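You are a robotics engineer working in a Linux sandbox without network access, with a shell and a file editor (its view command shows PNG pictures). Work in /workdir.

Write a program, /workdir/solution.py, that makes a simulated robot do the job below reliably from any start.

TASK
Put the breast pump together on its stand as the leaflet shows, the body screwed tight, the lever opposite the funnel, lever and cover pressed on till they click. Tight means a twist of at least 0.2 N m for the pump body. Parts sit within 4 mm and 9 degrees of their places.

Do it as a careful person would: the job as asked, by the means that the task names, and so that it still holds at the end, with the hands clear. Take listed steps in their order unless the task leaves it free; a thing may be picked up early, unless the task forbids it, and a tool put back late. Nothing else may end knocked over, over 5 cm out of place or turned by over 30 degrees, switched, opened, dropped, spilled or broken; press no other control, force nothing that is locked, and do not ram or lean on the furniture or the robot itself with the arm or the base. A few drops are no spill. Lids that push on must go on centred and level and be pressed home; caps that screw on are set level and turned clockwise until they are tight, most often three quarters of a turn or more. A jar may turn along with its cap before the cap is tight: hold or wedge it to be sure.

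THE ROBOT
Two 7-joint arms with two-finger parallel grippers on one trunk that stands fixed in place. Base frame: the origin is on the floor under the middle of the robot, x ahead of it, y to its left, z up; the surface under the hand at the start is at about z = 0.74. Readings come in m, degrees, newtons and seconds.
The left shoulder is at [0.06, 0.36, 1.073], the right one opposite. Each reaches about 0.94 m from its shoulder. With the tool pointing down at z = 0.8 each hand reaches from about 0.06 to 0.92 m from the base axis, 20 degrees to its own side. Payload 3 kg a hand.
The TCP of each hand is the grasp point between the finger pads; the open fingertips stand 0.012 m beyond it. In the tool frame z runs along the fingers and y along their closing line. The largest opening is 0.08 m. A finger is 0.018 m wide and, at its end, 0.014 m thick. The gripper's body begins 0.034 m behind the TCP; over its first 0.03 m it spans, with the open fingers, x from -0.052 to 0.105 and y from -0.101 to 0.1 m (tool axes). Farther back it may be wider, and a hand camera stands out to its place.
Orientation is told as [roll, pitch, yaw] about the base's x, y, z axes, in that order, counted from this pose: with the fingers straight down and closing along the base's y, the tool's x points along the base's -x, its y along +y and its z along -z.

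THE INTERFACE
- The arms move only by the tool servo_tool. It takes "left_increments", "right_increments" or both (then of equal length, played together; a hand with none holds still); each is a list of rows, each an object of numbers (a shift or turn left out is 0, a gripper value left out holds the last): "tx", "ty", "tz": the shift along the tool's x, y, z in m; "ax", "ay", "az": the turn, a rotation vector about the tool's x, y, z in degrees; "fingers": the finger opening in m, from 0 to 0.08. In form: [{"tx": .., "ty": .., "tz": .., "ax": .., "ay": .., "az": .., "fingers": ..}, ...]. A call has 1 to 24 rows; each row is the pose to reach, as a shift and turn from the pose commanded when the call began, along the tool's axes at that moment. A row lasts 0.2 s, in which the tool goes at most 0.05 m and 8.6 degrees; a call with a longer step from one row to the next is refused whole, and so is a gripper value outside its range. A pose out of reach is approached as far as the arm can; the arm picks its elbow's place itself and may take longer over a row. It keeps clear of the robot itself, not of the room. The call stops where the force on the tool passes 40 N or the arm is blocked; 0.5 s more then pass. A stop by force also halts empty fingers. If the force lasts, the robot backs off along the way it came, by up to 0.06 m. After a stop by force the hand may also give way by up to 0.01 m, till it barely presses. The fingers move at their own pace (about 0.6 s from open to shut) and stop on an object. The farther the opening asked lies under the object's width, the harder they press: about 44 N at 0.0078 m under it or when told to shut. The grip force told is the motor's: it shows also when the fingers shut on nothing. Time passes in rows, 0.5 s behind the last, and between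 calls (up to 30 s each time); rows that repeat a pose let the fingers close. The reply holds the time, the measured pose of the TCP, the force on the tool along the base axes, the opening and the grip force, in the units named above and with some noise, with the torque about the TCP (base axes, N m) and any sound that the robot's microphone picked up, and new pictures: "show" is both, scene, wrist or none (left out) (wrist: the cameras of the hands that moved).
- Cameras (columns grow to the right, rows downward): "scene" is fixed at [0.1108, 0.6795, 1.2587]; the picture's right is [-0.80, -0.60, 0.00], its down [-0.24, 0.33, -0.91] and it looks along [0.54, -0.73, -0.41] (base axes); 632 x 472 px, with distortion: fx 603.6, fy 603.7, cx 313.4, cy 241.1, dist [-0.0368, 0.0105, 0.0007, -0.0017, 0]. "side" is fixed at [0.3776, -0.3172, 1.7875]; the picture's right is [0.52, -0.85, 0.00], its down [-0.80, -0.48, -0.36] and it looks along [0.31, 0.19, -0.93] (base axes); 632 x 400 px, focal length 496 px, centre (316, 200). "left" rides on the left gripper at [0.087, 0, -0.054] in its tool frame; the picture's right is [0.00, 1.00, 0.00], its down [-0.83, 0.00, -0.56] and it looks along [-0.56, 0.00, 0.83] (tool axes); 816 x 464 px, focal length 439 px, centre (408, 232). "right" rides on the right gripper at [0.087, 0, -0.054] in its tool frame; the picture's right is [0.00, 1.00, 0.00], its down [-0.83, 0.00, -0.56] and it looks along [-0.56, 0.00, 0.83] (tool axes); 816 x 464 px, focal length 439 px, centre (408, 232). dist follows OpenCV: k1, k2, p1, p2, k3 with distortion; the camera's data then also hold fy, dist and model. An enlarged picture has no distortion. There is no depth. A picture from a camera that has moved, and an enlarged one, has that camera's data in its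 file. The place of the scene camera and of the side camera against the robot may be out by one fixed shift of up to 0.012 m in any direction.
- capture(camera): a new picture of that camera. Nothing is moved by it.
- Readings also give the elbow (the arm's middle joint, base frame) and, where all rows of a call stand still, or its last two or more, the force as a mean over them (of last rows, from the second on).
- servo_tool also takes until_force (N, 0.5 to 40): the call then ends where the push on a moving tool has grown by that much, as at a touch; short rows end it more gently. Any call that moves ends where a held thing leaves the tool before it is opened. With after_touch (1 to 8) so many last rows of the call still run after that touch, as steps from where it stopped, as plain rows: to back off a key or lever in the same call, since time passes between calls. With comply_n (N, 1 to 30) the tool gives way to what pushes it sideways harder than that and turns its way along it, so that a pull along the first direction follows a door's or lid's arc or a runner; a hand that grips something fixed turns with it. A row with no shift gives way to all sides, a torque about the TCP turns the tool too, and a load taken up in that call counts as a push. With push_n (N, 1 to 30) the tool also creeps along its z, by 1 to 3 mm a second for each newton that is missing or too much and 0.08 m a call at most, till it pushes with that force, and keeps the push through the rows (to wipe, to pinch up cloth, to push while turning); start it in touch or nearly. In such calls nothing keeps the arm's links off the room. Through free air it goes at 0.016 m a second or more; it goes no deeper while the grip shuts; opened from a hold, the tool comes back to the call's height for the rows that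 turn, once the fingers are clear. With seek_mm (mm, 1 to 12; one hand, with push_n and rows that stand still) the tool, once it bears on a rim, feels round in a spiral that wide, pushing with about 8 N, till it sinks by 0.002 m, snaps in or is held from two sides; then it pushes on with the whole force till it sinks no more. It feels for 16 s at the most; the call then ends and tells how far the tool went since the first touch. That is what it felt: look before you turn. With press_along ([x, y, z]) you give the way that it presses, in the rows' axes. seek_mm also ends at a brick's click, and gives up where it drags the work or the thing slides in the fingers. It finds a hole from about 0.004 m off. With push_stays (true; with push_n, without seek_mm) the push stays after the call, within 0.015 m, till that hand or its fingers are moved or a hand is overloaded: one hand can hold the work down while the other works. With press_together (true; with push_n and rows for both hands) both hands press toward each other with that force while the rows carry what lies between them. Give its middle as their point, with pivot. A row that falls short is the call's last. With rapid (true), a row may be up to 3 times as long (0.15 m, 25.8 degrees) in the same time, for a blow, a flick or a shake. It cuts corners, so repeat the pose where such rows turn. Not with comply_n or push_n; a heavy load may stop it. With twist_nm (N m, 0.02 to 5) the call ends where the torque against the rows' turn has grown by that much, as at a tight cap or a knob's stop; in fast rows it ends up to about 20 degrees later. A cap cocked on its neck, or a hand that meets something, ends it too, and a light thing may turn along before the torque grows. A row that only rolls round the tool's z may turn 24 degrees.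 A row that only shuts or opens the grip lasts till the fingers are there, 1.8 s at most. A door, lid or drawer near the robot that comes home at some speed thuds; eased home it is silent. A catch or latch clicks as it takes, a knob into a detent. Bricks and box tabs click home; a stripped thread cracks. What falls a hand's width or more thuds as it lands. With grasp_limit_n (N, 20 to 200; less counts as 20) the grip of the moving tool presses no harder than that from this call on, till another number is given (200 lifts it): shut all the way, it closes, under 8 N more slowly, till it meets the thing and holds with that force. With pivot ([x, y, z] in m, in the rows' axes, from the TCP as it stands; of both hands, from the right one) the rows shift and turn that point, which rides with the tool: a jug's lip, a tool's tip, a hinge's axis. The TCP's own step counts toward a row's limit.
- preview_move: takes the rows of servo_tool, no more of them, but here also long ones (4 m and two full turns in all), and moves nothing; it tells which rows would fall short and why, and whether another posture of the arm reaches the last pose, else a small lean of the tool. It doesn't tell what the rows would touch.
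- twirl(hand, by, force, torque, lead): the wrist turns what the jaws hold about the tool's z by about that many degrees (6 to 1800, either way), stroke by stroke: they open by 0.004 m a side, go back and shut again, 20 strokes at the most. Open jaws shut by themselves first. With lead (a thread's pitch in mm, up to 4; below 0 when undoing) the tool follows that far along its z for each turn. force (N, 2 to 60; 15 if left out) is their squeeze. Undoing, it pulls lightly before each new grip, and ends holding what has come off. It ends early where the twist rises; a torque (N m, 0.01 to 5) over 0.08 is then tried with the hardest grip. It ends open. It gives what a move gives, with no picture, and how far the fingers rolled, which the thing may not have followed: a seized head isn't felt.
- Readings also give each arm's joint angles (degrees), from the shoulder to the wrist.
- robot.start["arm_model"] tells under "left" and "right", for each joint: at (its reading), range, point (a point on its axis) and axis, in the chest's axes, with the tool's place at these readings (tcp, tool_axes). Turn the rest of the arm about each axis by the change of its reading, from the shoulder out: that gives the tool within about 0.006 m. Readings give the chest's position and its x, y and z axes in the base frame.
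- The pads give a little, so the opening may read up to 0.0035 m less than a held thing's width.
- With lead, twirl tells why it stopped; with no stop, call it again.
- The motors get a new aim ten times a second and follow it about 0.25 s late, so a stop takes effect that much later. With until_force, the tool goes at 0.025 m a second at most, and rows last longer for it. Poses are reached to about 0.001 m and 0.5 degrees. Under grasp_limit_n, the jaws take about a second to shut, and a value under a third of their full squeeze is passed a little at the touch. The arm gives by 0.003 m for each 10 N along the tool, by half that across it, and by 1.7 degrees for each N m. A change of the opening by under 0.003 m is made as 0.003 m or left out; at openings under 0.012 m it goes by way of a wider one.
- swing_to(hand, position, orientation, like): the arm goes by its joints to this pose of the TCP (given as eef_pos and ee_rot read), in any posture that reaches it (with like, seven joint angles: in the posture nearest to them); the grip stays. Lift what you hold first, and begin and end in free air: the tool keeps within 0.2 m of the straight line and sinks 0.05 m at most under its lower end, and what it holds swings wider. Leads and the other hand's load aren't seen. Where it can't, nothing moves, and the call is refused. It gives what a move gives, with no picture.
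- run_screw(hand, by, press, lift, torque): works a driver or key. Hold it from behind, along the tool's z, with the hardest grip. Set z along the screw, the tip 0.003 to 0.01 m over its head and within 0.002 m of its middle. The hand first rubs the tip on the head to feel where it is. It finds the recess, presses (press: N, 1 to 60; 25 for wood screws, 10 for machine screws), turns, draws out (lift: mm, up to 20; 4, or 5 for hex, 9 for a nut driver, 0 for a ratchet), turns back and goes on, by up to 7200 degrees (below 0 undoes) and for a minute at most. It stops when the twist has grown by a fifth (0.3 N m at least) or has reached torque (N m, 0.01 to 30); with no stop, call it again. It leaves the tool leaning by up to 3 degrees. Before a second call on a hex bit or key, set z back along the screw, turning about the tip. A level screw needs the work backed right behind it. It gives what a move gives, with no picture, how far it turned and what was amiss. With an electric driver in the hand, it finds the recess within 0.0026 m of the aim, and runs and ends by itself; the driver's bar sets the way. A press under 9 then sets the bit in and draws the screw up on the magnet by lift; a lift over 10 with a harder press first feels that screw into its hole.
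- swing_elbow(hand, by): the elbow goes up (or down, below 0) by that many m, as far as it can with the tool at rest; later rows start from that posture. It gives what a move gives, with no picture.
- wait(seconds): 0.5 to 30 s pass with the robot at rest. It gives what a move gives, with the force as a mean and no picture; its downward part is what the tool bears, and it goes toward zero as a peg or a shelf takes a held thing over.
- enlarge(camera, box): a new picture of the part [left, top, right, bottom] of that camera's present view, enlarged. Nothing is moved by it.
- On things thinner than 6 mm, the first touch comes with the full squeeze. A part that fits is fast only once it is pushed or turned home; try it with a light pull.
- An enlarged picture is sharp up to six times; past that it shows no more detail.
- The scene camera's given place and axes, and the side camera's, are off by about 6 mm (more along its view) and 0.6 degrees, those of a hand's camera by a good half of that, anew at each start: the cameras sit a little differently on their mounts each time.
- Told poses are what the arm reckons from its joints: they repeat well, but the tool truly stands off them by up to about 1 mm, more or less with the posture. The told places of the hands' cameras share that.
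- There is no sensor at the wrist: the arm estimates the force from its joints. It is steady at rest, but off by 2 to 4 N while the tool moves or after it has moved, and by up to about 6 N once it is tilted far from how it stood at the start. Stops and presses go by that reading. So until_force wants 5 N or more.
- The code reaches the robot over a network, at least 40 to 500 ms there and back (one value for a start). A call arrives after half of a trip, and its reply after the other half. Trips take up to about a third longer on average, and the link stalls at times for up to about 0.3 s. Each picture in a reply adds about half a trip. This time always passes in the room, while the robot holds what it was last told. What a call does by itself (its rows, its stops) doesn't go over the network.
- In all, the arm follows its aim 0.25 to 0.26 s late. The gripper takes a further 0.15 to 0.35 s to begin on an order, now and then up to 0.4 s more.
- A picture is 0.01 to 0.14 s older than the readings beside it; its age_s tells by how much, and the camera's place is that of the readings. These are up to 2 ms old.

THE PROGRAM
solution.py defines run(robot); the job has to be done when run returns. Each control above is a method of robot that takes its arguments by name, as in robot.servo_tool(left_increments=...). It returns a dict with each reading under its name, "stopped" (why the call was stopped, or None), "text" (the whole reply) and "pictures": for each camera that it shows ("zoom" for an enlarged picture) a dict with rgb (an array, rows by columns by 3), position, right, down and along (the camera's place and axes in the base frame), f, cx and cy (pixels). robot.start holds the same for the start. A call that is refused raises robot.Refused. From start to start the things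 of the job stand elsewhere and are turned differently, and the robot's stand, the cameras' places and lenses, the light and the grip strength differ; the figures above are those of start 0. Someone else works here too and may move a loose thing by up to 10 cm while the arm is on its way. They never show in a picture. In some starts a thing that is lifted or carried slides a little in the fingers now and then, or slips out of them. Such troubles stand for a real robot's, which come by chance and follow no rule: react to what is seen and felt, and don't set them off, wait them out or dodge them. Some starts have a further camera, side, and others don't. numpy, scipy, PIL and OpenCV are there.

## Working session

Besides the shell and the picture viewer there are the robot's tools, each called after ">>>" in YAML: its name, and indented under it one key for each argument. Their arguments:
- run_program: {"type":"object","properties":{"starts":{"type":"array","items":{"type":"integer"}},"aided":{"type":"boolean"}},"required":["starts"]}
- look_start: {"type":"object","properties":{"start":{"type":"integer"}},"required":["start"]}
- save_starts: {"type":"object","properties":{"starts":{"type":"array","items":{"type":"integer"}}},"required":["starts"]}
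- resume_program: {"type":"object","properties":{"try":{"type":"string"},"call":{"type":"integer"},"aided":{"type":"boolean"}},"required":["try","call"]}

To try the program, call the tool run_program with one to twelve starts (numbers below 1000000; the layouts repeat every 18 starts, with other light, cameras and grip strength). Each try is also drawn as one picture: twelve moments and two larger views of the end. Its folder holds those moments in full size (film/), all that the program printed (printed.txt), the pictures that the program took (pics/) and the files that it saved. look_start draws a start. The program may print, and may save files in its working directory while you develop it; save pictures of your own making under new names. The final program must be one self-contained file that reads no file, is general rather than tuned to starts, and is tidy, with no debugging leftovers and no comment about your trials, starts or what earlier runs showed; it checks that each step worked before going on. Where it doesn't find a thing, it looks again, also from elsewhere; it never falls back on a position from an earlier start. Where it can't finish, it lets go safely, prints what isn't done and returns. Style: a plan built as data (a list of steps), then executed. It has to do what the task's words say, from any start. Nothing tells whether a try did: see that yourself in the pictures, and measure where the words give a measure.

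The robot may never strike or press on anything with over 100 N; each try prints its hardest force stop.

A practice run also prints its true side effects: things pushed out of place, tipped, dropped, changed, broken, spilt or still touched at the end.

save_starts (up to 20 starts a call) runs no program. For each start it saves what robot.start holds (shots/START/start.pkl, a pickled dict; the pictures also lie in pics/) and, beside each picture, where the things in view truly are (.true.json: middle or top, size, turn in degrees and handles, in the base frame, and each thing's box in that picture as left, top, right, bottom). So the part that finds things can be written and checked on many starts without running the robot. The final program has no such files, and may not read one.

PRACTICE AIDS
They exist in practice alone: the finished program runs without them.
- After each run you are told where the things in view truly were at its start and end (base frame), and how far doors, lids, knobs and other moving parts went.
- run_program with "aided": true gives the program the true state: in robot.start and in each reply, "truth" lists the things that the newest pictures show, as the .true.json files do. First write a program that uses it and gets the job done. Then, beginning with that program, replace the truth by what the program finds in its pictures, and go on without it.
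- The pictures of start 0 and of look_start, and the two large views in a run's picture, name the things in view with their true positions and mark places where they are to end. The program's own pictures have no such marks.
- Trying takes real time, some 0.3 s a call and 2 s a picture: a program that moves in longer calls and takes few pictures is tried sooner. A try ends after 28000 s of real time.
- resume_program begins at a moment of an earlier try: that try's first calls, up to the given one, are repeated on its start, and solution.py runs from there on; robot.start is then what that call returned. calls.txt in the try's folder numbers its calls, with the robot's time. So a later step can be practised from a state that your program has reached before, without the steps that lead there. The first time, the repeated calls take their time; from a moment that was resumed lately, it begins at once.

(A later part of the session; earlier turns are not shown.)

View /workdir/tmp/a.png

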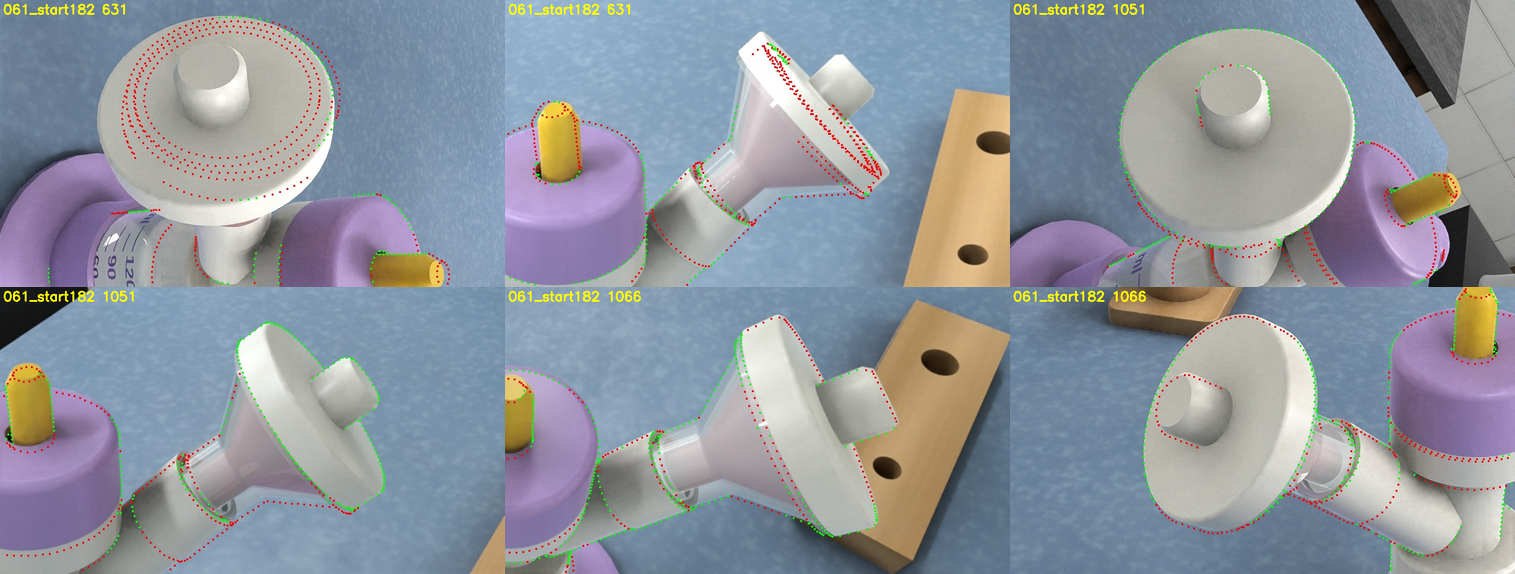

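```bash
cd /workdir && wc -l src/*.py && cat src/i_job.py
```

```text
   328 src/a_geometry.py
    58 src/b_shapes.py
   182 src/c_fit.py
   184 src/d_find.py
   232 src/e_arm.py
   191 src/f_hand.py
   267 src/g_scene.py
   223 src/h_fetch.py
   525 src/i_job.py
    50 src/z_plan.py
  2240 total
# ------------------------------------------------------------------ putting the parts together

def above(height):
    return frame(height * MM * Z)


@dataclass
class Seat:
    """Where a part belongs on another, in mm.

    The part travels `depth` once the two overlap, and is let go `short` of its place, the fingers opening to
    `release` at least. Fingertips that are `span` apart can press on its face at the height `top`. In its place
    it can lean by `play` degrees.
    """
    onto: str
    place: np.ndarray
    depth: float
    top: float
    span: float = 0
    short: float = 0
    release: float = 0
    thread: float = 0
    play: float = 3.2
    clicks: bool = False
    keyed: bool = False
    slanted: bool = False


SEATS = {
    "bottle": Seat("stand", above(12), 34, 94, span=20),
    "valve": Seat("bottle", above(82), 12, 24),
    "body": Seat("bottle", above(81), 25, 80, span=26, short=6, thread=7, play=5.5),
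    "diaphragm": Seat("body", above(64), 16, 24, span=26),
    "stem": Seat("diaphragm", above(4.3), 20, 45.7),
    "lever": Seat("body", above(70), 43, 22.8, span=20, release=74, clicks=True, keyed=True),
    "funnel": Seat("body", PORT @ above(-18), 18, 59, span=40, play=6.5, slanted=True),
    "cushion": Seat("funnel", above(14), 45, 44, span=36, short=7, slanted=True),
    "cover": Seat("funnel", above(53), 6, 24, clicks=True, slanted=True),
}
SAG = frame(np.array([1.3, 0, 19.1]) * MM) @ turn(Y, 5.5) @ above(-18)  # the funnel's play in the port
FLANKS = np.array([-95, 95])
PITCH, PORT_ASIDE = 3, 38
SIDE_RUN_UP = 0.135
LIGHT_PUSH, FIRM_PUSH, TIGHT = 6, 32, 0.45


def crowding(hand, postures, worker_joints):
    """The cost of the postures' nearness to the other arm."""
    return 6 * np.exp(-hand.arm.gaps(postures, hand.other.cloud(worker_joints)) / 0.012)


class Assembly(Handling):
    def __init__(self, robot):
        self.fitter, self.joined = None, []
        super().__init__(robot)

    def set_out(self, name):
        """Sets the stand where both hands can work on it."""
        if name not in self.things:
            raise Setback(f"the {name} isn't found")
        part = self.things[name]
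        goal = self.free_spot(part)
        log("spot", goal[:3, 3], part.centre)
        if norm((goal - part.pose)[:3, 3]) > 5 * MM or part.pose[2, 2] < 0.99:
            hand, tool, joints = self.fetch(name, goal @ SPINS, self.hands)
            self.lay_down(hand, tool, joints)
            self.inspect(hand, part)
        if part.pose[2, 2] < 0.99:
            raise Setback(f"the {name} isn't upright")
        part.pose = frame(np.r_[part.centre[:2], TABLE])
        self.pump.append(name)

    # -------------------------------------------------------------- measuring at the pump

    def column(self, but=None):
        """What stands upright in the stand, from the top down and put back at its known height; or else the stand."""
        for thing in self.built(1)[::-1]:
            rise = TABLE + SEATS["bottle"].place[2, 3] - self.things["bottle"].pose[2, 3]
            thing.pose = frame(rise * Z) @ thing.pose
        names = [name for name in self.pump[:0:-1] if name != but and not SEATS[name].slanted]
        return [self.things[name] for name in names or ["stand"]]

    def hanging(self, but=None):
        """The funnel with what is on it. It has play of its own."""
        return [self.things[name] for name in self.pump[:0:-1] if name != but and SEATS[name].slanted]

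    def goal(self, name, out=0):
        return self.things[SEATS[name].onto].pose @ SEATS[name].place @ above(out)

    def home(self, name):
        """Where a part comes to rest once it is let go."""
        return self.goal(name) @ (SAG if name == "funnel" else above(SEATS[name].thread * (name not in self.pump)))

    def offset(self, name, place):
        """How far a part is above a place and beside it, in mm, and by how many degrees it is askew."""
        pose = inv(place) @ self.things[name].pose
        askew = norm(difference(np.eye(4), pose)[1]) if SEATS[name].keyed else angle(pose[:3, 2], Z)
        return np.array([pose[2, 3] / MM, norm(pose[:2, 3]) / MM, askew])

    def within(self, name, out, beside, askew):
        return (np.abs(self.offset(name, self.home(name))) < (out, beside, askew)).all()

    def assume_home(self, name):
        part, home = self.things[name], self.home(name)
        part.pose = frame(home[:3, 3], (turn_onto(part.pose[:3, 2], home[:3, 2]) @ part.pose)[:3, :3])

    def locate_pump(self, views):
        """Fits the pump, as a whole, to the views. Returns its parts."""
        whole = self.hanging() + self.column()
        foot = whole[-1].pose
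        spins = [turn(Z, spin, foot[:3, 3]) @ upright(foot) @ inv(foot)
                 for spin in (OUTWARD if len(whole) > 2 else [0])]
        found = refit(whole, IN_STAND, views, self.things.values(), nudges(4 * MM) + spins[:5], 0.66)
        if found < 0.42:
            wider = nudges(10 * MM) + ([] if self.hanging() else spins[5:])
            found = refit(whole, IN_STAND, views, self.things.values(), wider, 0.55)
        _S["found"] = [found]  # dev
        if found < 0.33:
            log("lost", found, shot(views, whole, self))
            raise Setback("the pump isn't where it was")
        return whole

    def glance(self, hand):
        """Finds the pump again from above, after the body has been turned."""
        if self.offset("body", self.goal("body"))[0] < 0:
            self.assume_home("body")
        column = self.column()
        views = self.close_views([hand], np.vstack([thing.points for thing in column]))
        was = column[0].pose  # dev
        self.locate_pump(views)
        log("glance", _S.get("found"), (column[0].pose - was)[:3, 3] * 1000, difference(was, column[0].pose)[1], self.offset("body", self.goal("body")), shot(views, column, self))

    def measure(self, hands, focus):
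        """Fits the first hand's load and the pump to close views from the hands. Returns their traces."""
        part, points = hands[0].load, np.vstack([thing.points for thing in self.column() + self.hanging()])
        views = self.close_views(hands, np.vstack([part.points, points[norm(points - focus) < 0.07]]))
        top, hold = self.column()[0], hands[0].hold  # dev
        was = top.pose  # dev
        self.check_load(hands[0], views)
        groups = [([part], LOOSE), (self.locate_pump(views), IN_STAND)]
        traces = fit(groups, views, self.things.values(), 2 * MM, rounds=2)
        log("measure", _S["found"], "pump", (top.pose - was)[:3, 3] * 1000, difference(was, top.pose)[1], angle(self.column()[-1].pose[:3, 2], Z), "hold", (inv(hands[0].tool) @ part.pose - hold)[:3, 3] * 1000, shot(views, [part] + self.column() + self.hanging(), self))
        hands[0].take_on(part)
        return traces

    def check_last(self, traces):
        """Makes sure, by its outline and its colour, that the part put on last is still there."""
        last = self.built()[-1]
        shares = [share_of([last.shape.colour], last, trace.view, colour_labels(trace.view))
                  for trace in traces if trace.thing is last and len(trace.local) > 25]
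        log("last", self.pump[-1], support(traces, [last]), shares)
        gone = shares and (support(traces, [last]) < 0.33 or (max(shares) < 0.1 and last not in self.hanging()))
        if gone and self.first_alarm(last):
            self.pump.pop()
            raise self.lost(last, "has come off the pump")

    def locate_on_pump(self, name, views):
        """Fits the pump, and then a part at its seat, to the views. Returns the support for the part."""
        part, others = self.things[name], self.things.values()
        self.assume_home(name)
        self.locate_pump(views)
        groups = [([part], ON_SEAT), (self.column(name), IN_STAND)]
        if hanging := self.hanging(name):
            funnel = hanging[-1].pose
            sags = [turn_onto(funnel[:3, 2], place[:3, 2], funnel[:3, 3])
                    for place in (self.home("funnel"), self.goal("funnel"))]
            found = refit(hanging, ON_SEAT, views, others, [np.eye(4)] + sags)
            _S["found"] += [found, self.offset("funnel", self.home("funnel"))]  # dev
            groups.append((hanging, ON_SEAT))
        self.assume_home(name)
        astray = nudges(2.5 * MM) + [above(out) for out in (4, -4, 9)]
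        astray += [turn(Z, spin) for spin in ([] if part.shape.round else OUTWARD[1:])]
        astray += [above(tilt / 2) @ turn(axis, tilt, part.shape.centre)
                   for tilt in (14, 28) for axis in (X, Y, -X, -Y)]
        home = part.pose
        found = refit([part], ON_SEAT, views, others, home @ np.array(astray) @ inv(part.pose), 0.66)
        if found < 0.5:
            tilts = [np.eye(4)] + [turn(spin[:3, 0], tilt) for tilt in (15, 35) for spin in SPINS[::8]]
            perched = [home @ above(out) @ tilt for tilt in tilts for out in np.arange(8, SEATS[name].depth + 9, 8)]
            found = refit([part], LOOSE, views, others, np.array([part.pose] + perched) @ inv(part.pose), 0.66)
        fit(groups, views, others, 2 * MM, rounds=2)
        return found

    def review(self, name, hand):
        """Measures how a part sits on the pump. While that looks odd, the other hand looks from further sides."""
        part, views = self.things[name], []
        self.assume_home(name)
        points = part.points
        shown = np.vstack([points, self.things[SEATS[name].onto].points])
        for _ in range(3):
            views = self.close_views(self.onlookers(hand, points, hand.joints[None], views), shown) + views[1:]
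            found = self.locate_on_pump(name, views)
            log("review", name, found, _S["found"], self.offset(name, self.home(name)), share_of(["table", "white"], part, views[0], colour_labels(views[0])), shot(views, [part] + self.column() + self.hanging(), self))
            if found > 0.5 and self.within(name, 4, 2.8, 6.5):
                break
        hand.busy = False
        tru(self, name, SEATS[name].onto, "body", "bottle")  # dev
        pale = share_of(["table", "white"], part, views[0], colour_labels(views[0])) > 0.85
        if found < 0.3 or (pale and part.shape.colour != "white"):
            raise self.lost(part, "isn't on the pump")

    def onlookers(self, hand, points, postures, earlier_views=()):
        hand.busy = True
        return [hand] + [hand.other] * self.watch(hand.other, points, postures, earlier_views)

    # -------------------------------------------------------------- fitting a part

    def insert(self, name):
        """Puts a part in its place. One that isn't seen on the table may be at its seat already."""
        self.things.setdefault(name, Thing(SHAPES[name], self.home(name)))
        seat, hands = SEATS[name], [self.fitter] if SEATS[name].slanted else self.hands
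        if self.holder() or not self.within(name, 14, 7, 20):
            hand = self.put_in(name, hands)
        else:
            hand, tool, joints = self.pressing(name, hands)
            self.travel(hand, backed(tool, HOVER), joints, 0.08)
        for presses in range(4):
            self.review(name, hand)
            if self.is_home(name, presses):
                self.pump.append(name)
                self.clicks = 0
                return
            if self.within(name, *((14, 7, 20) if presses < 2 else (5, 5, 11))):
                self.press(name, hand, FIRM_PUSH if seat.clicks else LIGHT_PUSH + 2)
            else:
                hand = self.put_in(name, hands)
        raise Setback(f"the {name} doesn't sit right")

    def is_home(self, name, presses):
        seat = SEATS[name]
        if seat.clicks:
            return self.clicks or (presses > 1 and self.within(name, 1.2, 2.5, 7))
        return self.within(name, *((3.3, 4, 7.5) if presses > 1 else (3 if seat.thread else 2.3, 2.8, seat.play)))

    def put_in(self, name, hands):
        """Fetches a part, lines it up with its seat, puts it in and lets go. Returns the hand that did it."""
        part, seat = self.things[name], SEATS[name]
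        if name in self.joined:
            raise Setback("the pump is out of its stand")
        try:
            spins = SPINS[:1] if seat.keyed else SPINS
            hand, tool, joints = self.fetch(name, self.goal(name, seat.short) @ spins, hands)
        except Unreachable:
            if self.within(name, 25, 15, 45):
                del self.things[name]
            elif self.fitter and norm(part.centre - self.things["stand"].centre) < 0.16:
                self.make_room(part)
            raise
        axis = self.goal(name)[:3, 2]
        line = np.array([frame((out - seat.short) * MM * axis) @ tool for out in (seat.depth + 18, 0, seat.depth + 50)])
        postures = hand.arm.solve(line, joints)[0]
        self.travel(hand, line[2], postures[2])
        if seat.slanted:
            self.back_up(hand, postures)
            hands = [hand]
        else:
            hands = self.onlookers(hand, carry(self.goal(name, seat.depth / 2), part.shape.points), postures)
        hand.move(line[0])
        self.line_up(name, hands)

        def remaining():
            return self.offset(name, self.goal(name, seat.short))[0] * MM

        axis, unloaded, self.clicks = self.goal(name)[:3, 2], hand.force, 0
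        hand.slide(frame(-remaining() * axis) @ hand.aim, 2.5 * MM, until_force=15)
        if not self.clicks:
            force, beyond = (FIRM_PUSH, 8 * MM) if seat.clicks else (LIGHT_PUSH, 3 * MM)
            self.push(hand, -axis, force, unloaded, remaining() + beyond)
        log("pushed", self.clicks, self.offset(name, self.goal(name, seat.short)))
        if not self.clicks:
            hand.slide(hand.tool, 3 * MM)
            self.measure(hands, part.centre)
            log("seen", self.offset(name, self.goal(name, seat.short)))
            if remaining() > 6 * MM:
                hand.slide(frame((seat.depth + 10) * MM * axis) @ hand.aim, 5 * MM)
                raise Setback(f"the {name} caught on its way in")
        hand.let_go(opening=seat.release * MM)
        if seat.slanted:
            self.unbrace(hand.other)
        return hand

    def line_up(self, name, hands):
        """Brings the held part before its seat, till the pictures show it in line."""
        part, hand, out = self.things[name], hands[0], SEATS[name].depth + 7
        for lap in range(5):
            self.check_last(self.measure(hands, self.goal(name, out)[:3, 3]))
            goal = self.goal(name, out)
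            if not SEATS[name].keyed:
                goal = frame(goal[:3, 3], (turn_onto(part.pose[:3, 2], goal[:3, 2]) @ part.pose)[:3, :3])
            log("line up", difference(part.pose, goal)[0] * 1000, difference(part.pose, goal)[1])
            settled = lap and close_to(part.pose, goal, 1.5, 1.5 + lap / 2)
            if not close_to(part.pose, goal, 30, 15):
                break
            hand.move(goal @ inv(part.pose) @ hand.aim, 6 * MM)
            if settled:
                return
        raise Setback(f"the {name} can't be lined up")

    def pressing(self, name, hands):
        """The hand, pose and posture before it that best put the fingertips just over a part."""
        seat, part = SEATS[name], self.things[name]
        proud = carry(inv(self.home(name)), part.points)[:, 2].max() / MM
        tools = self.home(name) @ SPINS @ grip_pose(max(proud, seat.top) + 4, 0, 0, 12)
        choices = []
        for hand in hands:
            joints, costs = self.appraise(hand, tools, seat.span * MM, np.zeros(len(tools)), self.cloud(part), 0)
            choices += zip(costs + np.abs(joints - hand.joints).max(1) / 100, itertools.repeat(hand), tools, joints)
        cost, *best = cheapest(choices)
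        if not np.isfinite(cost):
            raise Setback(f"the {name} can't be reached")
        return best

    def press(self, name, hand, force):
        """Presses a part home with the fingertips."""
        seat, (hand, tool, joints) = SEATS[name], self.pressing(name, [hand])
        self.travel(hand, backed(tool, 0.04), joints, seat.span * MM)
        if seat.slanted:
            self.back_up(hand, hand.arm.solve(tool[None], joints)[0])
        unloaded = hand.force
        hand.slide(tool, 5 * MM, until_force=15)
        self.push(hand, tool[:3, 2], force, unloaded, 0.022)
        hand.draw_back(HOVER)
        if seat.slanted:
            self.unbrace(hand.other)

    # -------------------------------------------------------------- holding the bottle and turning the body

    def side_holds(self, hand, bearings, cloud):
        """Poses that hold the bottle from the side, pointing along the bearings; their postures and costs."""
        waist = frame(spot(self.things["bottle"].pose, 60 * MM * Z))
        tools = np.array([waist @ grip_pose(0, around, -63, 8) for around in bearings])
        joints, costs = self.appraise(hand, tools, 0.07, np.zeros(len(tools)), cloud, 5 * MM, SIDE_RUN_UP)
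        return tools, hand.arm.solve(tools, joints)[0], costs

    def brace(self, hand, bearings, worker_joints):
        bearings, asides = np.array([(around + aside, aside) for around in bearings for aside in range(-18, 19, 6)]).T
        tools, joints, costs = self.side_holds(hand, bearings, self.cloud(*self.built()))
        costs += (asides / 15) ** 2 + crowding(hand, joints, worker_joints)
        starts, postures = zip(*(hand.arm.behind(tool, near, SIDE_RUN_UP) for tool, near in zip(tools, joints)))
        best = self.first_clear(hand, postures, costs)
        if best is None:
            raise Setback("there is no room to hold the bottle")
        log("brace", hand.name, bearings[best], asides[best], costs[best], hand.arm.gaps(joints[[best]], hand.other.cloud(worker_joints)) * 1000, costs.min())
        hand.other.busy = True
        self.travel(hand, starts[best], postures[best], 0.07)
        self.close_on(hand, tools[best], 0.053, SHAPES["bottle"])
        hand.busy = True

    def back_up(self, hand, postures):
        """Has the other hand hold the bottle, with a finger behind it, while this one works on the port."""
        self.brace(hand.other, self.port_bearing() + FLANKS, postures)

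    def unbrace(self, hand):
        hand.let_go(SIDE_RUN_UP, 0.071)

    def make_room(self, part):
        """Slides the pump away from a part that lies under it."""
        self.travel(self.fitter, self.rest(self.fitter))
        self.back_up(self.fitter, self.fitter.joints)
        holder, cloud = self.fitter.other, self.cloud(*self.built())
        points, obstacles = np.vstack([thing.points for thing in self.built()]), cKDTree(cloud)
        shifts = np.array([frame(0.06 * spin[:3, 0]) for spin in SPINS[::2]])
        costs = [-100 * norm((carry(shift, points) - part.centre)[:, :2]).min()
                 if obstacles.query(carry(shift, points))[0].min() > 6 * MM else np.inf for shift in shifts]
        costs = self.appraise(holder, shifts @ holder.aim, 0.07, costs, cloud, 5 * MM, SIDE_RUN_UP)[1]
        cost, shift = cheapest(zip(costs, shifts))
        log("shift", cost, shift[:3, 3])
        if np.isfinite(cost):
            holder.move(shift @ holder.aim, 5 * MM)
            for thing in self.built():
                thing.pose = shift @ thing.pose
        self.unbrace(holder)

    def grip_ring(self, hand, way, arounds=(0, 180)):
        """Takes the body from above, so that the wrist has the most room to turn that way: 1 is clockwise."""
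        body = self.things["body"]
        if hand.load:
            hand.let_go(0.05)
        grasps = np.array([grip_pose(66, around, 0, 3.5) for around in arounds])
        joints, costs = hand.arm.solve(backed(body.pose @ grasps, 0.05))
        reached = np.isfinite(costs) & (hand.arm.roll_room(joints, -way) > 4)
        k = np.argmax(np.where(reached, hand.arm.roll_room(joints, way), -1))
        self.travel(hand, backed(body.pose @ grasps[k], 0.05), joints[k], 0.064)
        self.glance(hand)
        self.close_on(hand, upright(body.pose @ above(66)) @ above(-66) @ grasps[k], 0.05, body.shape)
        hand.take_on(body)

    def stroke(self, hand, degrees, lead=0, lean=0, step=12):
        """Rolls the hand clockwise. It sinks by `lean` mm at once, and by `lead` mm for each turn."""
        rolls = np.linspace(0, degrees, int(abs(degrees) / step) + 2)
        return hand.servo([above(-lean - lead * roll / 360) @ hand.aim @ turn(Z, roll) for roll in rolls])

    def turn_body(self, hand, degrees, **sinking):
        way = np.sign(degrees)
        while degrees * way > 3:
            if not hand.load or hand.arm.roll_room(hand.joints, way) < min(abs(degrees), 100):
                self.grip_ring(hand, way)
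            start, roll = hand.aim, np.clip(hand.arm.roll_room(hand.joints, way), 3, abs(degrees))
            if self.stroke(hand, way * roll, **sinking):
                roll = (way * difference(start, hand.aim)[1][2] + 8) % 360
            log("stroke", way * roll, hand.force, hand.torque, hand.joints)
            degrees -= way * roll

    def port_bearing(self):
        return bearing(self.things["body"].pose[:3, 0])

    def screwing(self):
        """The hand that best holds the bottle while the other turns the body, and the bearing that it points along."""
        centre, choices = frame(self.things["body"].pose[:3, 3]), []
        for holder in self.hands:
            holding, costs = self.side_holds(holder, AROUND, self.cloud(*self.built()))[1:]
            starts = np.array([centre @ grip_pose(66, around + PORT_ASIDE + 180, 0, 3.5) for around in AROUND])
            joints, awkward = holder.other.arm.solve(starts)
            costs += awkward + np.maximum(70 - holder.other.arm.roll_room(joints, 1), 0) / 10
            choices += [(costs[k] + crowding(holder, holding[[k]], joints[k])[0], holder, around)
                        for k, around in enumerate(AROUND)]
        return cheapest(choices)[1:]

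    def screw(self, name):
        """Runs the body down its thread, then holds the bottle and twists, till it has proved tight twice in a row.

        The bottle may turn along while it isn't held, and the grippers leave each other little room while it is.
        """
        holder, around = self.screwing()
        hand, firm = holder.other, 0
        least = max(self.offset(name, self.goal(name))[0] + 0.5, 1) * 360 / PITCH
        log("screw", 0, holder.name, around, least)
        for _ in range(12):
            self.travel(holder, self.rest(holder))
            self.turn_body(hand, least + (self.port_bearing() - least - around - PORT_ASIDE) % 360, lead=PITCH, lean=2)
            self.grip_ring(hand, 1, [180])
            self.brace(holder, [around], hand.joints)
            firm, least = firm + 1 if self.tighten(hand, holder) else 0, 120
            self.unbrace(holder)
            hand.let_go(0.05)
            if firm == 2:
                break
        self.review(name, hand)
        if firm < 2 or not self.within(name, 2.5, 3.5, 5):
            raise Setback(f"the {name} hasn't gone down its thread")
        self.joined = list(self.pump)

    def tighten(self, hand, holder):
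        """Turns on in short strokes. Tells whether the arms, at rest, bore a firm twist after two of them."""
        unloaded, firm = hand.torque - holder.torque, 0
        for _ in range(8):
            if self.stroke(hand, 7.5, PITCH, step=4) or holder.width < holder.girth - 8 * MM:
                break
            firm += (hand.torque - holder.torque - unloaded)[2] / 2 > TIGHT
            log("tighten", firm, 0, (hand.torque - holder.torque - unloaded)[2] / 2, hand.torque[2], holder.torque[2], hand.force, holder.width * 1000)
            tru(self, "body", "bottle")  # dev
            if firm == 2:
                return True
        return False

    def port_work(self, hand, around, cloud):
        """What it costs a hand to work on the port if that points along a bearing, and the postures for it."""
        port = frame(self.things["body"].pose[:3, 3]) @ turn(Z, around) @ PORT
        tools = port @ SPINS[::6] @ grip_pose(50, 0, 0, 0)
        costs = self.appraise(hand, tools, 0.07, np.zeros(len(tools)), cloud, 0)[1]
        joints = hand.arm.solve(tools)[0]
        overhang = max(0.1 - self.inland(spot(port, 0.1 * Z))[0], 0)
        return np.sort(costs)[1] + 25 * overhang, np.vstack([joints, hand.arm.solve(backed(tools, 0.1), joints)[0]])

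    def face(self, name):
        """Turns the pump in its stand so that one hand can work on the port while the other holds the bottle."""
        body, choices, staying = self.things[name], [], (*FIXTURES, "cushion", "cover")
        cloud = self.cloud(*(thing for part, thing in self.things.items() if part not in staying))
        for hand in self.hands:
            holding, costs = self.side_holds(hand.other, AROUND, cloud)[1:]
            far = sum(not np.isfinite(self.taking(hand, part, grasps_of(part).seating)[1].min())
                      for part, seat in SEATS.items() if seat.slanted and part in self.things)
            for k, side in itertools.product(np.flatnonzero(np.isfinite(costs)), FLANKS):
                cost, postures = self.port_work(hand, AROUND[k] + side, cloud)
                strayed = min(max(self.port_work(hand, AROUND[k] + side + stray, cloud)[0] for stray in (-20, 20)), 6)
                cost += costs[k] + strayed / 3 + 3 * far + crowding(hand.other, holding[[k]], postures)[0]
                choices.append((cost, hand, AROUND[k] + side))
                _S.setdefault("face", []).append((cost, hand.name, wrap(AROUND[k] + side), side, costs[k], strayed, far))  # dev
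        if not np.isfinite(cheapest(choices)[0]):
            raise Setback("there is no room to work on the port")
        self.fitter, around = cheapest(choices)[1:]
        log("face", cheapest(choices)[0], self.fitter.name, around, self.port_bearing())
        hand = min(self.hands, key=lambda hand: norm(hand.tool[:3, 3] - body.centre))
        self.travel(hand.other, self.rest(hand.other))
        self.turn_body(hand, wrap(self.port_bearing() - around))
        if hand.load:
            hand.let_go()
            self.glance(hand)

    def straighten(self, name):
        """Presses on the pump from above if the work on the port has left it leaning in its stand."""
        if angle(self.things["bottle"].pose[:3, 2], Z) > 1.8:
            hand = self.pressing("lever", self.hands)[0]
            self.press("lever", hand, LIGHT_PUSH + 6)
            self.review(name, hand)

    # -------------------------------------------------------------- after a setback, and at the end

    def step_back(self):
        """Lets go of the pump and draws both hands back. A part that is carried stays in its hand."""
        for hand in sorted(self.hands, key=lambda hand: hand.load is not None):
            hand.slide(hand.tool, 5 * MM)
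            if hand.girth and (hand.load is None or hand.load in self.built()):
                hand.let_go(0.12, min(hand.width + 0.018, 0.08))
            else:
                hand.draw_back(0.06)

    def get_ready(self, setbacks):
        """After a setback, finds everything anew; but a part that is still in the hand first gets another try."""
        for hand in self.hands:
            hand.busy = False
        if setbacks:
            self.step_back()
        if not self.surveyed or (setbacks and not (self.holder() and setbacks % 2)):
            if self.holder():
                self.put_aside(self.holder())
            self.survey()

    def clear_away(self):
        if self.holder():
            self.put_aside(self.holder())
        for hand in self.hands:
            self.travel(hand, self.rest(hand))
```

```bash
cd /workdir && cat src/z_plan.py && cat src/g_scene.py
```

```text
PLAN = [
    (Assembly.set_out, "stand"),
    (Assembly.insert, "bottle"),
    (Assembly.insert, "valve"),
    (Assembly.insert, "body"),
    (Assembly.screw, "body"),
    (Assembly.face, "body"),
    (Assembly.insert, "diaphragm"),
    (Assembly.insert, "stem"),
    (Assembly.insert, "lever"),
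    (Assembly.insert, "funnel"),
    (Assembly.insert, "cushion"),
    (Assembly.insert, "cover"),
    (Assembly.straighten, "cover"),
]
ATTEMPTS = 8


def carry_out(job, plan):
    """Works through the plan, going back to any part that has come off again. Returns the steps left undone."""
    done, setbacks, attempts = 0, 0, [0] * len(plan)
    done = _S["done"]  # dev
    while done < len(plan) and attempts[done] < ATTEMPTS:
        attempts[done] += 1
        try:
            job.get_ready(setbacks)
            done = next((k for k in range(done) if plan[k][1] not in job.pump), done)
            action, name = plan[done]
            _S["done"] = done  # dev
            log("STEP", action.__name__, name, setbacks)
            action(job, name)
            done, setbacks = done + 1, 0
        except Setback as setback:
            log("SETBACK", setback)
            print(f"Setback: {setback}")
            setbacks += 1
    return plan[done:]


def run(robot):
    job = Assembly(robot)
    undone = carry_out(job, PLAN)
    with suppress(Setback):
        if undone:
            job.step_back()
        job.clear_away()
    if undone:
        print("Not done:", ", ".join(f"{action.__name__} {name}" for action, name in undone))
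    else:
        print("The pump is put together.")
# ------------------------------------------------------------------ the bench: what is where, and ways through it

REST = (0.40, 0.44, 1.13)
# Places to look from, for the left hand: x, y, pitch and yaw. The right hand mirrors them.
LOOKOUTS = [(0.38, 0.2, 8, 0), (0.6, 0.2, 10, 70), (0.72, 0.3, 0, 5), (0.68, 0.5, 5, -30), (0.52, 0.52, 8, -90),
            (0.6, 0.24, 12, -125)]
MORE_LOOKOUTS = [(0.4, 0.25, 10, -75), (0.3, 0.18, 20, -15), (0.33, 0.42, 10, 20), (0.42, 0.4, 5, 95),
                 (0.72, 0.42, 0, 45), (0.72, 0.5, 0, -75)]
OUTWARD = sorted(range(-168, 181, 12), key=abs)
# What is sought, how, and the least merit of a match. What is still missing at the end may have fallen over.
SEARCHES = [(["leaflet"], resting_poses, 1.05), (["block", "post", "stand"], resting_poses, 1.05),
            (list(SHAPES), resting_poses, 1.3), (list(SHAPES), tumbled_poses, 1.0)]


class Bench:
    def __init__(self, robot):
        self.robot, self.clicks, self.surveyed = robot, 0, False
        self.things, self.pump, self.table_top, self.alarms = {}, [], None, []
        self.hands = left, right = [Hand(self.call, name, robot.start) for name in ("left", "right")]
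        left.other, right.other = right, left

    def call(self, control, **arguments):
        try:
            reply = getattr(self.robot, control)(**arguments)
        except self.robot.Refused as refusal:
            raise Refusal(f"{control} was refused: {refusal}") from refusal
        if "out of reach" in reply["text"] and not reply["stopped"]:
            reply["stopped"] = "out of reach"
        for hand in self.hands if "left_eef_pos" in reply else ():
            hand.read(reply)
            if reply["stopped"]:
                hand.aim = hand.tool
        self.clicks += any(sound in reply["text"].partition("heard")[2] for sound in ("snap", "click"))
        if "left the tool" in (reply["stopped"] or ""):
            self.call("wait", seconds=1)
        for hand in self.hands:
            if hand.load and hand.width < 0.25 * hand.girth:
                raise self.lost(hand.load, "has slipped out of the fingers")
        return reply

    def lost(self, part, how):
        """Forgets where a part is, and returns the setback."""
        name = next(name for name, thing in self.things.items() if thing is part)
        self.surveyed = False
        if name not in self.pump:
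            del self.things[name]
        for hand in self.hands:
            if hand.load is part:
                hand.forget()
                hand.girth = min(hand.girth, hand.width)
        return Setback(f"the {name} {how}")

    def first_alarm(self, thing):
        """Notes that a thing seems gone. If it was found at that place again after an earlier alarm, it isn't."""
        self.alarms.append(thing.centre)
        return sum(norm(thing.centre - place) < 5 * MM for place in self.alarms) == 1

    def cloud(self, *without):
        """Points on all that stands on the table."""
        skipped = list(without) + [hand.load for hand in self.hands]
        return np.vstack([np.zeros((1, 3))] + [thing.points for thing in self.things.values() if thing not in skipped])

    def inland(self, points):
        """How far points are from the table's edge."""
        cells = (np.atleast_2d(points)[:, :2] - CORNER) / CELL
        return ndimage.map_coordinates(self.table_top, cells.T[::-1], order=0)

    def built(self, first=0):
        return [self.things[name] for name in self.pump[first:]]

    # -------------------------------------------------------------- moving

    def clearances(self, hand, path, obstacles):
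        """For each posture, the room round the arm, its gripper and its load."""
        hull = hand.hull()
        points = np.concatenate([hand.arm.spheres(path), carry(hand.arm.tools(path), hull)], axis=1)
        room = np.minimum(obstacles.query(points, distance_upper_bound=0.13)[0], points[..., 2] - TABLE)
        return np.minimum((room - np.r_[Arm.RADII, np.zeros(len(hull))]).min(1), 0.06)

    def waypoints(self, hand, ends):
        """The two postures, some near each of them, and the hand's rest."""
        arm, tools = hand.arm, hand.arm.tools(ends)
        shifted = [arm.solve(poses, ends)[0] for distance in (0.06, 0.13, 0.2, 0.28)
                   for poses in (frame(distance * Z) @ tools, backed(tools, distance))]
        bent = [np.clip(ends + bend * np.eye(7)[k], arm.low, arm.high) for k in (0, 1, 3, 4, 5) for bend in (-15, 15)]
        return np.vstack([ends, *shifted, *bent, arm.solve(self.rest(hand)[None])[0]])

    def way(self, hand, joints):
        """The corners of a short and clear path to a posture, or None. A leg is checked once it looks best."""
        obstacles = cKDTree(np.vstack([thinned(self.cloud(), 8 * MM), hand.other.cloud()]))
        stops = self.waypoints(hand, np.array([hand.joints, joints]))
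        at_ends = self.clearances(hand, stops[:2], obstacles).min()
        needed = min(0.035, at_ends - 0.2 * abs(at_ends) - 3 * MM)
        costs, checked = 20 + norm(stops - stops[:, None]), set()
        while True:
            route, following = [0], dijkstra(costs, indices=1, return_predecessors=True)[1]
            while following[route[-1]] >= 0:
                route.append(following[route[-1]])
            legs = {tuple(sorted(leg)) for leg in zip(route, route[1:])} - checked
            if not legs:
                return stops[route[1:]] if route[1:] else None
            checked |= legs
            for a, b in legs:
                room = self.clearances(hand, between(stops[a], stops[b], 3), obstacles)
                costs[[a, b], [b, a]] += 300 * np.maximum(0.045 - room, 0).sum() if room.min() >= needed else np.inf

    def first_clear(self, hand, postures, costs):
        """The index of the cheapest posture to which there is a clear way, or None."""
        good = [k for k in np.argsort(costs)[:10] if costs[k] < costs.min() + 5]
        return next((k for k in good if self.way(hand, postures[k]) is not None), None)

    def travel(self, hand, goal, joints=None, opening=None):
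        """Takes a hand to a pose, clear of everything. The other hand makes way if it has to and may."""
        (joints,), (awkward,) = hand.arm.solve(goal[None], joints)
        if not np.isfinite(awkward):
            raise Setback(f"a place is out of the {hand.name} arm's reach")
        reaching = hand.cloud([joints, hand.arm.behind(goal, joints, -HOVER)[1]])
        crowded = cKDTree(hand.other.cloud()).query(reaching)[0].min() < 0.06
        path = self.way(hand, joints)
        if (crowded or path is None) and not hand.other.busy:
            was_busy, hand.busy = hand.busy, True
            self.travel(hand.other, self.rest(hand.other))
            hand.busy, path = was_busy, self.way(hand, joints)
        if path is None:
            raise Setback(f"no clear way for the {hand.name} arm")
        for stop in path:
            hand.go(stop)
        hand.move(goal, opening=opening)

    def rest(self, hand):
        return tool_pose(np.multiply(REST, (1, hand.side, 1)))

    def appraise(self, hand, tools, openings, costs, cloud, least=2.5 * MM, run_up=0.045):
        """Adds to each pose's cost what it takes to come at it along the tool's z. Also gives the postures before."""
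        joints, costs = np.zeros((len(tools), 7)), np.array(costs, float)
        openings, obstacles = np.broadcast_to(openings, len(tools)), cKDTree(cloud)
        apart = norm(cloud - tools[:, :3, 3].mean(0))
        near = np.vstack([cloud[apart < 0.08], thinned(cloud[(apart >= 0.08) & (apart < 0.235 + run_up)], 7 * MM)])

        def charge(live, room, floor, scale):
            costs[live] += np.where(room > floor, np.exp((floor - np.maximum(room, floor)) / scale), np.inf)

        for mishap in hand.mishaps:
            costs += 5 * (np.abs((tools - mishap)[:, :3] * (1, 1, 1, 25)).max((1, 2)) < 0.5)
        live = np.isfinite(costs)
        for room, floor, scale in zip(table_room(tools[live], openings[live]), (2 * MM, 7 * MM), (2 * MM, 8 * MM)):
            charge(live, room, floor, scale)
        live = np.isfinite(costs)
        there, awkward = hand.arm.solve(tools[live])
        joints[live], before = hand.arm.solve(backed(tools[live], HOVER), there)
        costs[live] += (awkward + before) / 2
        spheres = hand.arm.spheres(there)
        room = np.min([obstacles.query(spheres, distance_upper_bound=0.12)[0], spheres[..., 2] - TABLE,
                       norm(spheres - hand.other.arm.points[0]) - Arm.RADII[0] - 0.04], axis=0)
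        charge(live, (room - Arm.RADII).min(1), 5 * MM, 0.01)
        for back in np.arange(0, run_up, 0.022):
            live = np.isfinite(costs)
            tips, palm = finger_room(backed(tools[live], back), openings[live], near)
            charge(live, tips, least, 2 * max(least, 0) + MM)
            charge(live, palm, least + 3 * MM, 8 * MM)
        return joints, costs

    # -------------------------------------------------------------- looking

    def tour(self, lookouts):
        views = []
        for x, y, pitch, yaw in lookouts:
            for hand in self.hands:
                lookout = tool_pose((x, y * hand.side, 1.15), (0, pitch, yaw * hand.side))
                if np.isfinite(hand.arm.solve(lookout[None])[1][0]):
                    self.travel(hand, lookout, opening=0.08)
                    views.append(hand.look())
        return views

    def survey(self):
        """Finds everything anew. The first survey also settles how the cameras sit on the hands."""
        first, views = not self.things, self.tour(LOOKOUTS)
        anchors = [(pad, hand.zoom(pad.points)) for hand in self.hands
                   for pad in fingers(hand.tool, hand.width, PAD)] if first else []
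        if not self.recognise(views, anchors):
            self.recognise(views + self.tour(MORE_LOOKOUTS), anchors)
        self.surveyed = True

    def recognise(self, views, anchors):
        cameras, before = [hand.camera for hand in self.hands] if anchors else [], self.things
        if anchors:
            fit([], [view for _, view in anchors], reach=10 * MM, cameras=cameras, anchors=anchors, rounds=4)
            for view in views:
                view.play = slack(2, 2, 0.3, 0.3)
        overview, found = Overview(views), {}
        unmoved = {name: thing for name, thing in before.items() if not overview.misses(thing)}
        for names, guesses, least in SEARCHES:
            missing = [name for name in names if name not in found]
            found |= find(missing, guesses, least, overview, list(found.values()))
            if self.pump and names[-1] == "stand":
                self.follow_stand(found.get("stand"), views)
                found |= {name: before[name] for name in self.pump if overview.misses(before[name]) < 2}
            if anchors and missing and len(found) > 2:
                for view in views:
                    view.play = POSTURE
                fit([([thing], resting_slack(thing)) for thing in found.values()], views, reach=8 * MM, spacing=2,
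                    cameras=cameras, anchors=anchors)
        found |= find(self.pump[1:][-1:], tumbled_poses, 1.3, overview, list(found.values()))
        fallen = [name in found and norm(found[name].centre - before[name].centre) > 0.03 for name in self.pump]
        del self.pump[(fallen + [True]).index(True):]
        self.things = {name: thing for name, thing in (unmoved | found).items()
                       if thing.points[:, 2].min() < TABLE + 0.04}
        self.things |= {name: before[name] for name in self.pump}
        self.table_top = ndimage.distance_transform_edt(overview.top) * CELL
        log("survey", {n: (t.centre * 1000).round().tolist() + [round(angle(t.pose[:3, 2], Z))] for n, t in found.items()}, [difference(np.eye(4), h.camera.mount) for h in self.hands])
        return len(self.things) == len(SHAPES)

    def follow_stand(self, seen, views):
        """Finds what is built again, where the stand has been seen."""
        stand, *column = self.built()
        stand.pose = frame(np.r_[(seen or stand).centre[:2], TABLE])
        if column:
            foot = column[0].pose
            shift = frame((stand.centre - foot[:3, 3]) * (1, 1, 0)) @ upright(foot) @ inv(foot)
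            spins = [turn(Z, spin, stand.centre) @ shift for spin in OUTWARD]
            refit(column, IN_STAND, views, [stand], spins if "body" in self.pump else spins[:1], enough=1)

    def close_views(self, hands, points):
        return [hand.zoom(points, 10 * MM, POSTURE if k else FIXED) for k, hand in enumerate(hands)]

    def inspect(self, hand, part):
        """Takes a close look at a part and at what is round it. Tells whether it lies as expected."""
        view, expected = hand.look(), part.pose
        labels = colour_labels(view)
        for thing in self.things.values():
            if thing is not part and vanished(thing, view, labels) and self.first_alarm(thing):
                log("changed", shot([view], list(self.things.values()), self))
                raise self.lost(thing, "has been moved")
        view, foot = hand.zoom(part.points), frame(np.r_[part.centre[:2], TABLE])
        other_rests = [foot @ turn(Z, spin) @ rest @ inv(part.pose) for rest in part.shape.rests
                       for spin in ([0] if part.shape.round and abs(rest[2, 2]) > 0.999 else AROUND[::2])]
        found = refit([part], resting_slack(part), [view], self.things.values(), nudges(4 * MM))
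        if found < 0.5:
            found = refit([part], LYING, [view], self.things.values(), nudges(10 * MM) + other_rests)
        log("inspect", found, part.centre * 1000, shot([view], [part], self))
        if found < 0.38:
            raise self.lost(part, "isn't where it was")
        return close_to(expected, part.pose, 8, 15)

    def watch(self, hand, points, worker_joints, earlier_views):
        """Brings a free hand's camera to where it sees some points past the other arm. Tells if it could."""
        target, worker = points.mean(0), hand.other
        tools = np.array([frame(target) @ turn(Z, around) @ turn(Y, 90 + slope) @ turn(Z, 90) @ frame(-distance * Z)
                          @ inv(hand.eye) for around in AROUND for slope in (15, 25, 35) for distance in (0.3, 0.37)])
        joints, costs = hand.arm.solve(tools)
        live = np.flatnonzero(np.isfinite(costs))
        room = self.clearances(hand, joints[live], cKDTree(np.vstack([self.cloud(), worker.cloud(worker_joints)])))
        costs[live[room < 0.05]] = np.inf
        working = worker.arm.tools(worker_joints[:1])[0]
        for k in np.flatnonzero(np.isfinite(costs)):
            eye = (tools[k] @ hand.eye)[:3, 3]
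            hidden = np.any([thing.hides(points[::25], eye) for thing in gripper(working, worker.width)], axis=0)
            costs[k] += 5 * hidden.mean() + 2 * (unit(eye - target) @ unit((working @ worker.eye)[:3, 3] - target)) ** 2
            costs[k] += 10 * sum(angle(eye - target, view.pose[:3, 3] - target) < 30 for view in earlier_views)
            costs[k] += np.abs(joints[k] - hand.joints).max() / 200
        best = self.first_clear(hand, joints, costs)
        log("watch", hand.name, costs.min(), best is not None and (costs[best], tools[best][:3, 3], tool_angles(tools[best])))
        if best is not None and not close_to(hand.tool, tools[best], 25, 4):
            self.travel(hand, tools[best], joints[best], 0.08)
        return best is not None
```

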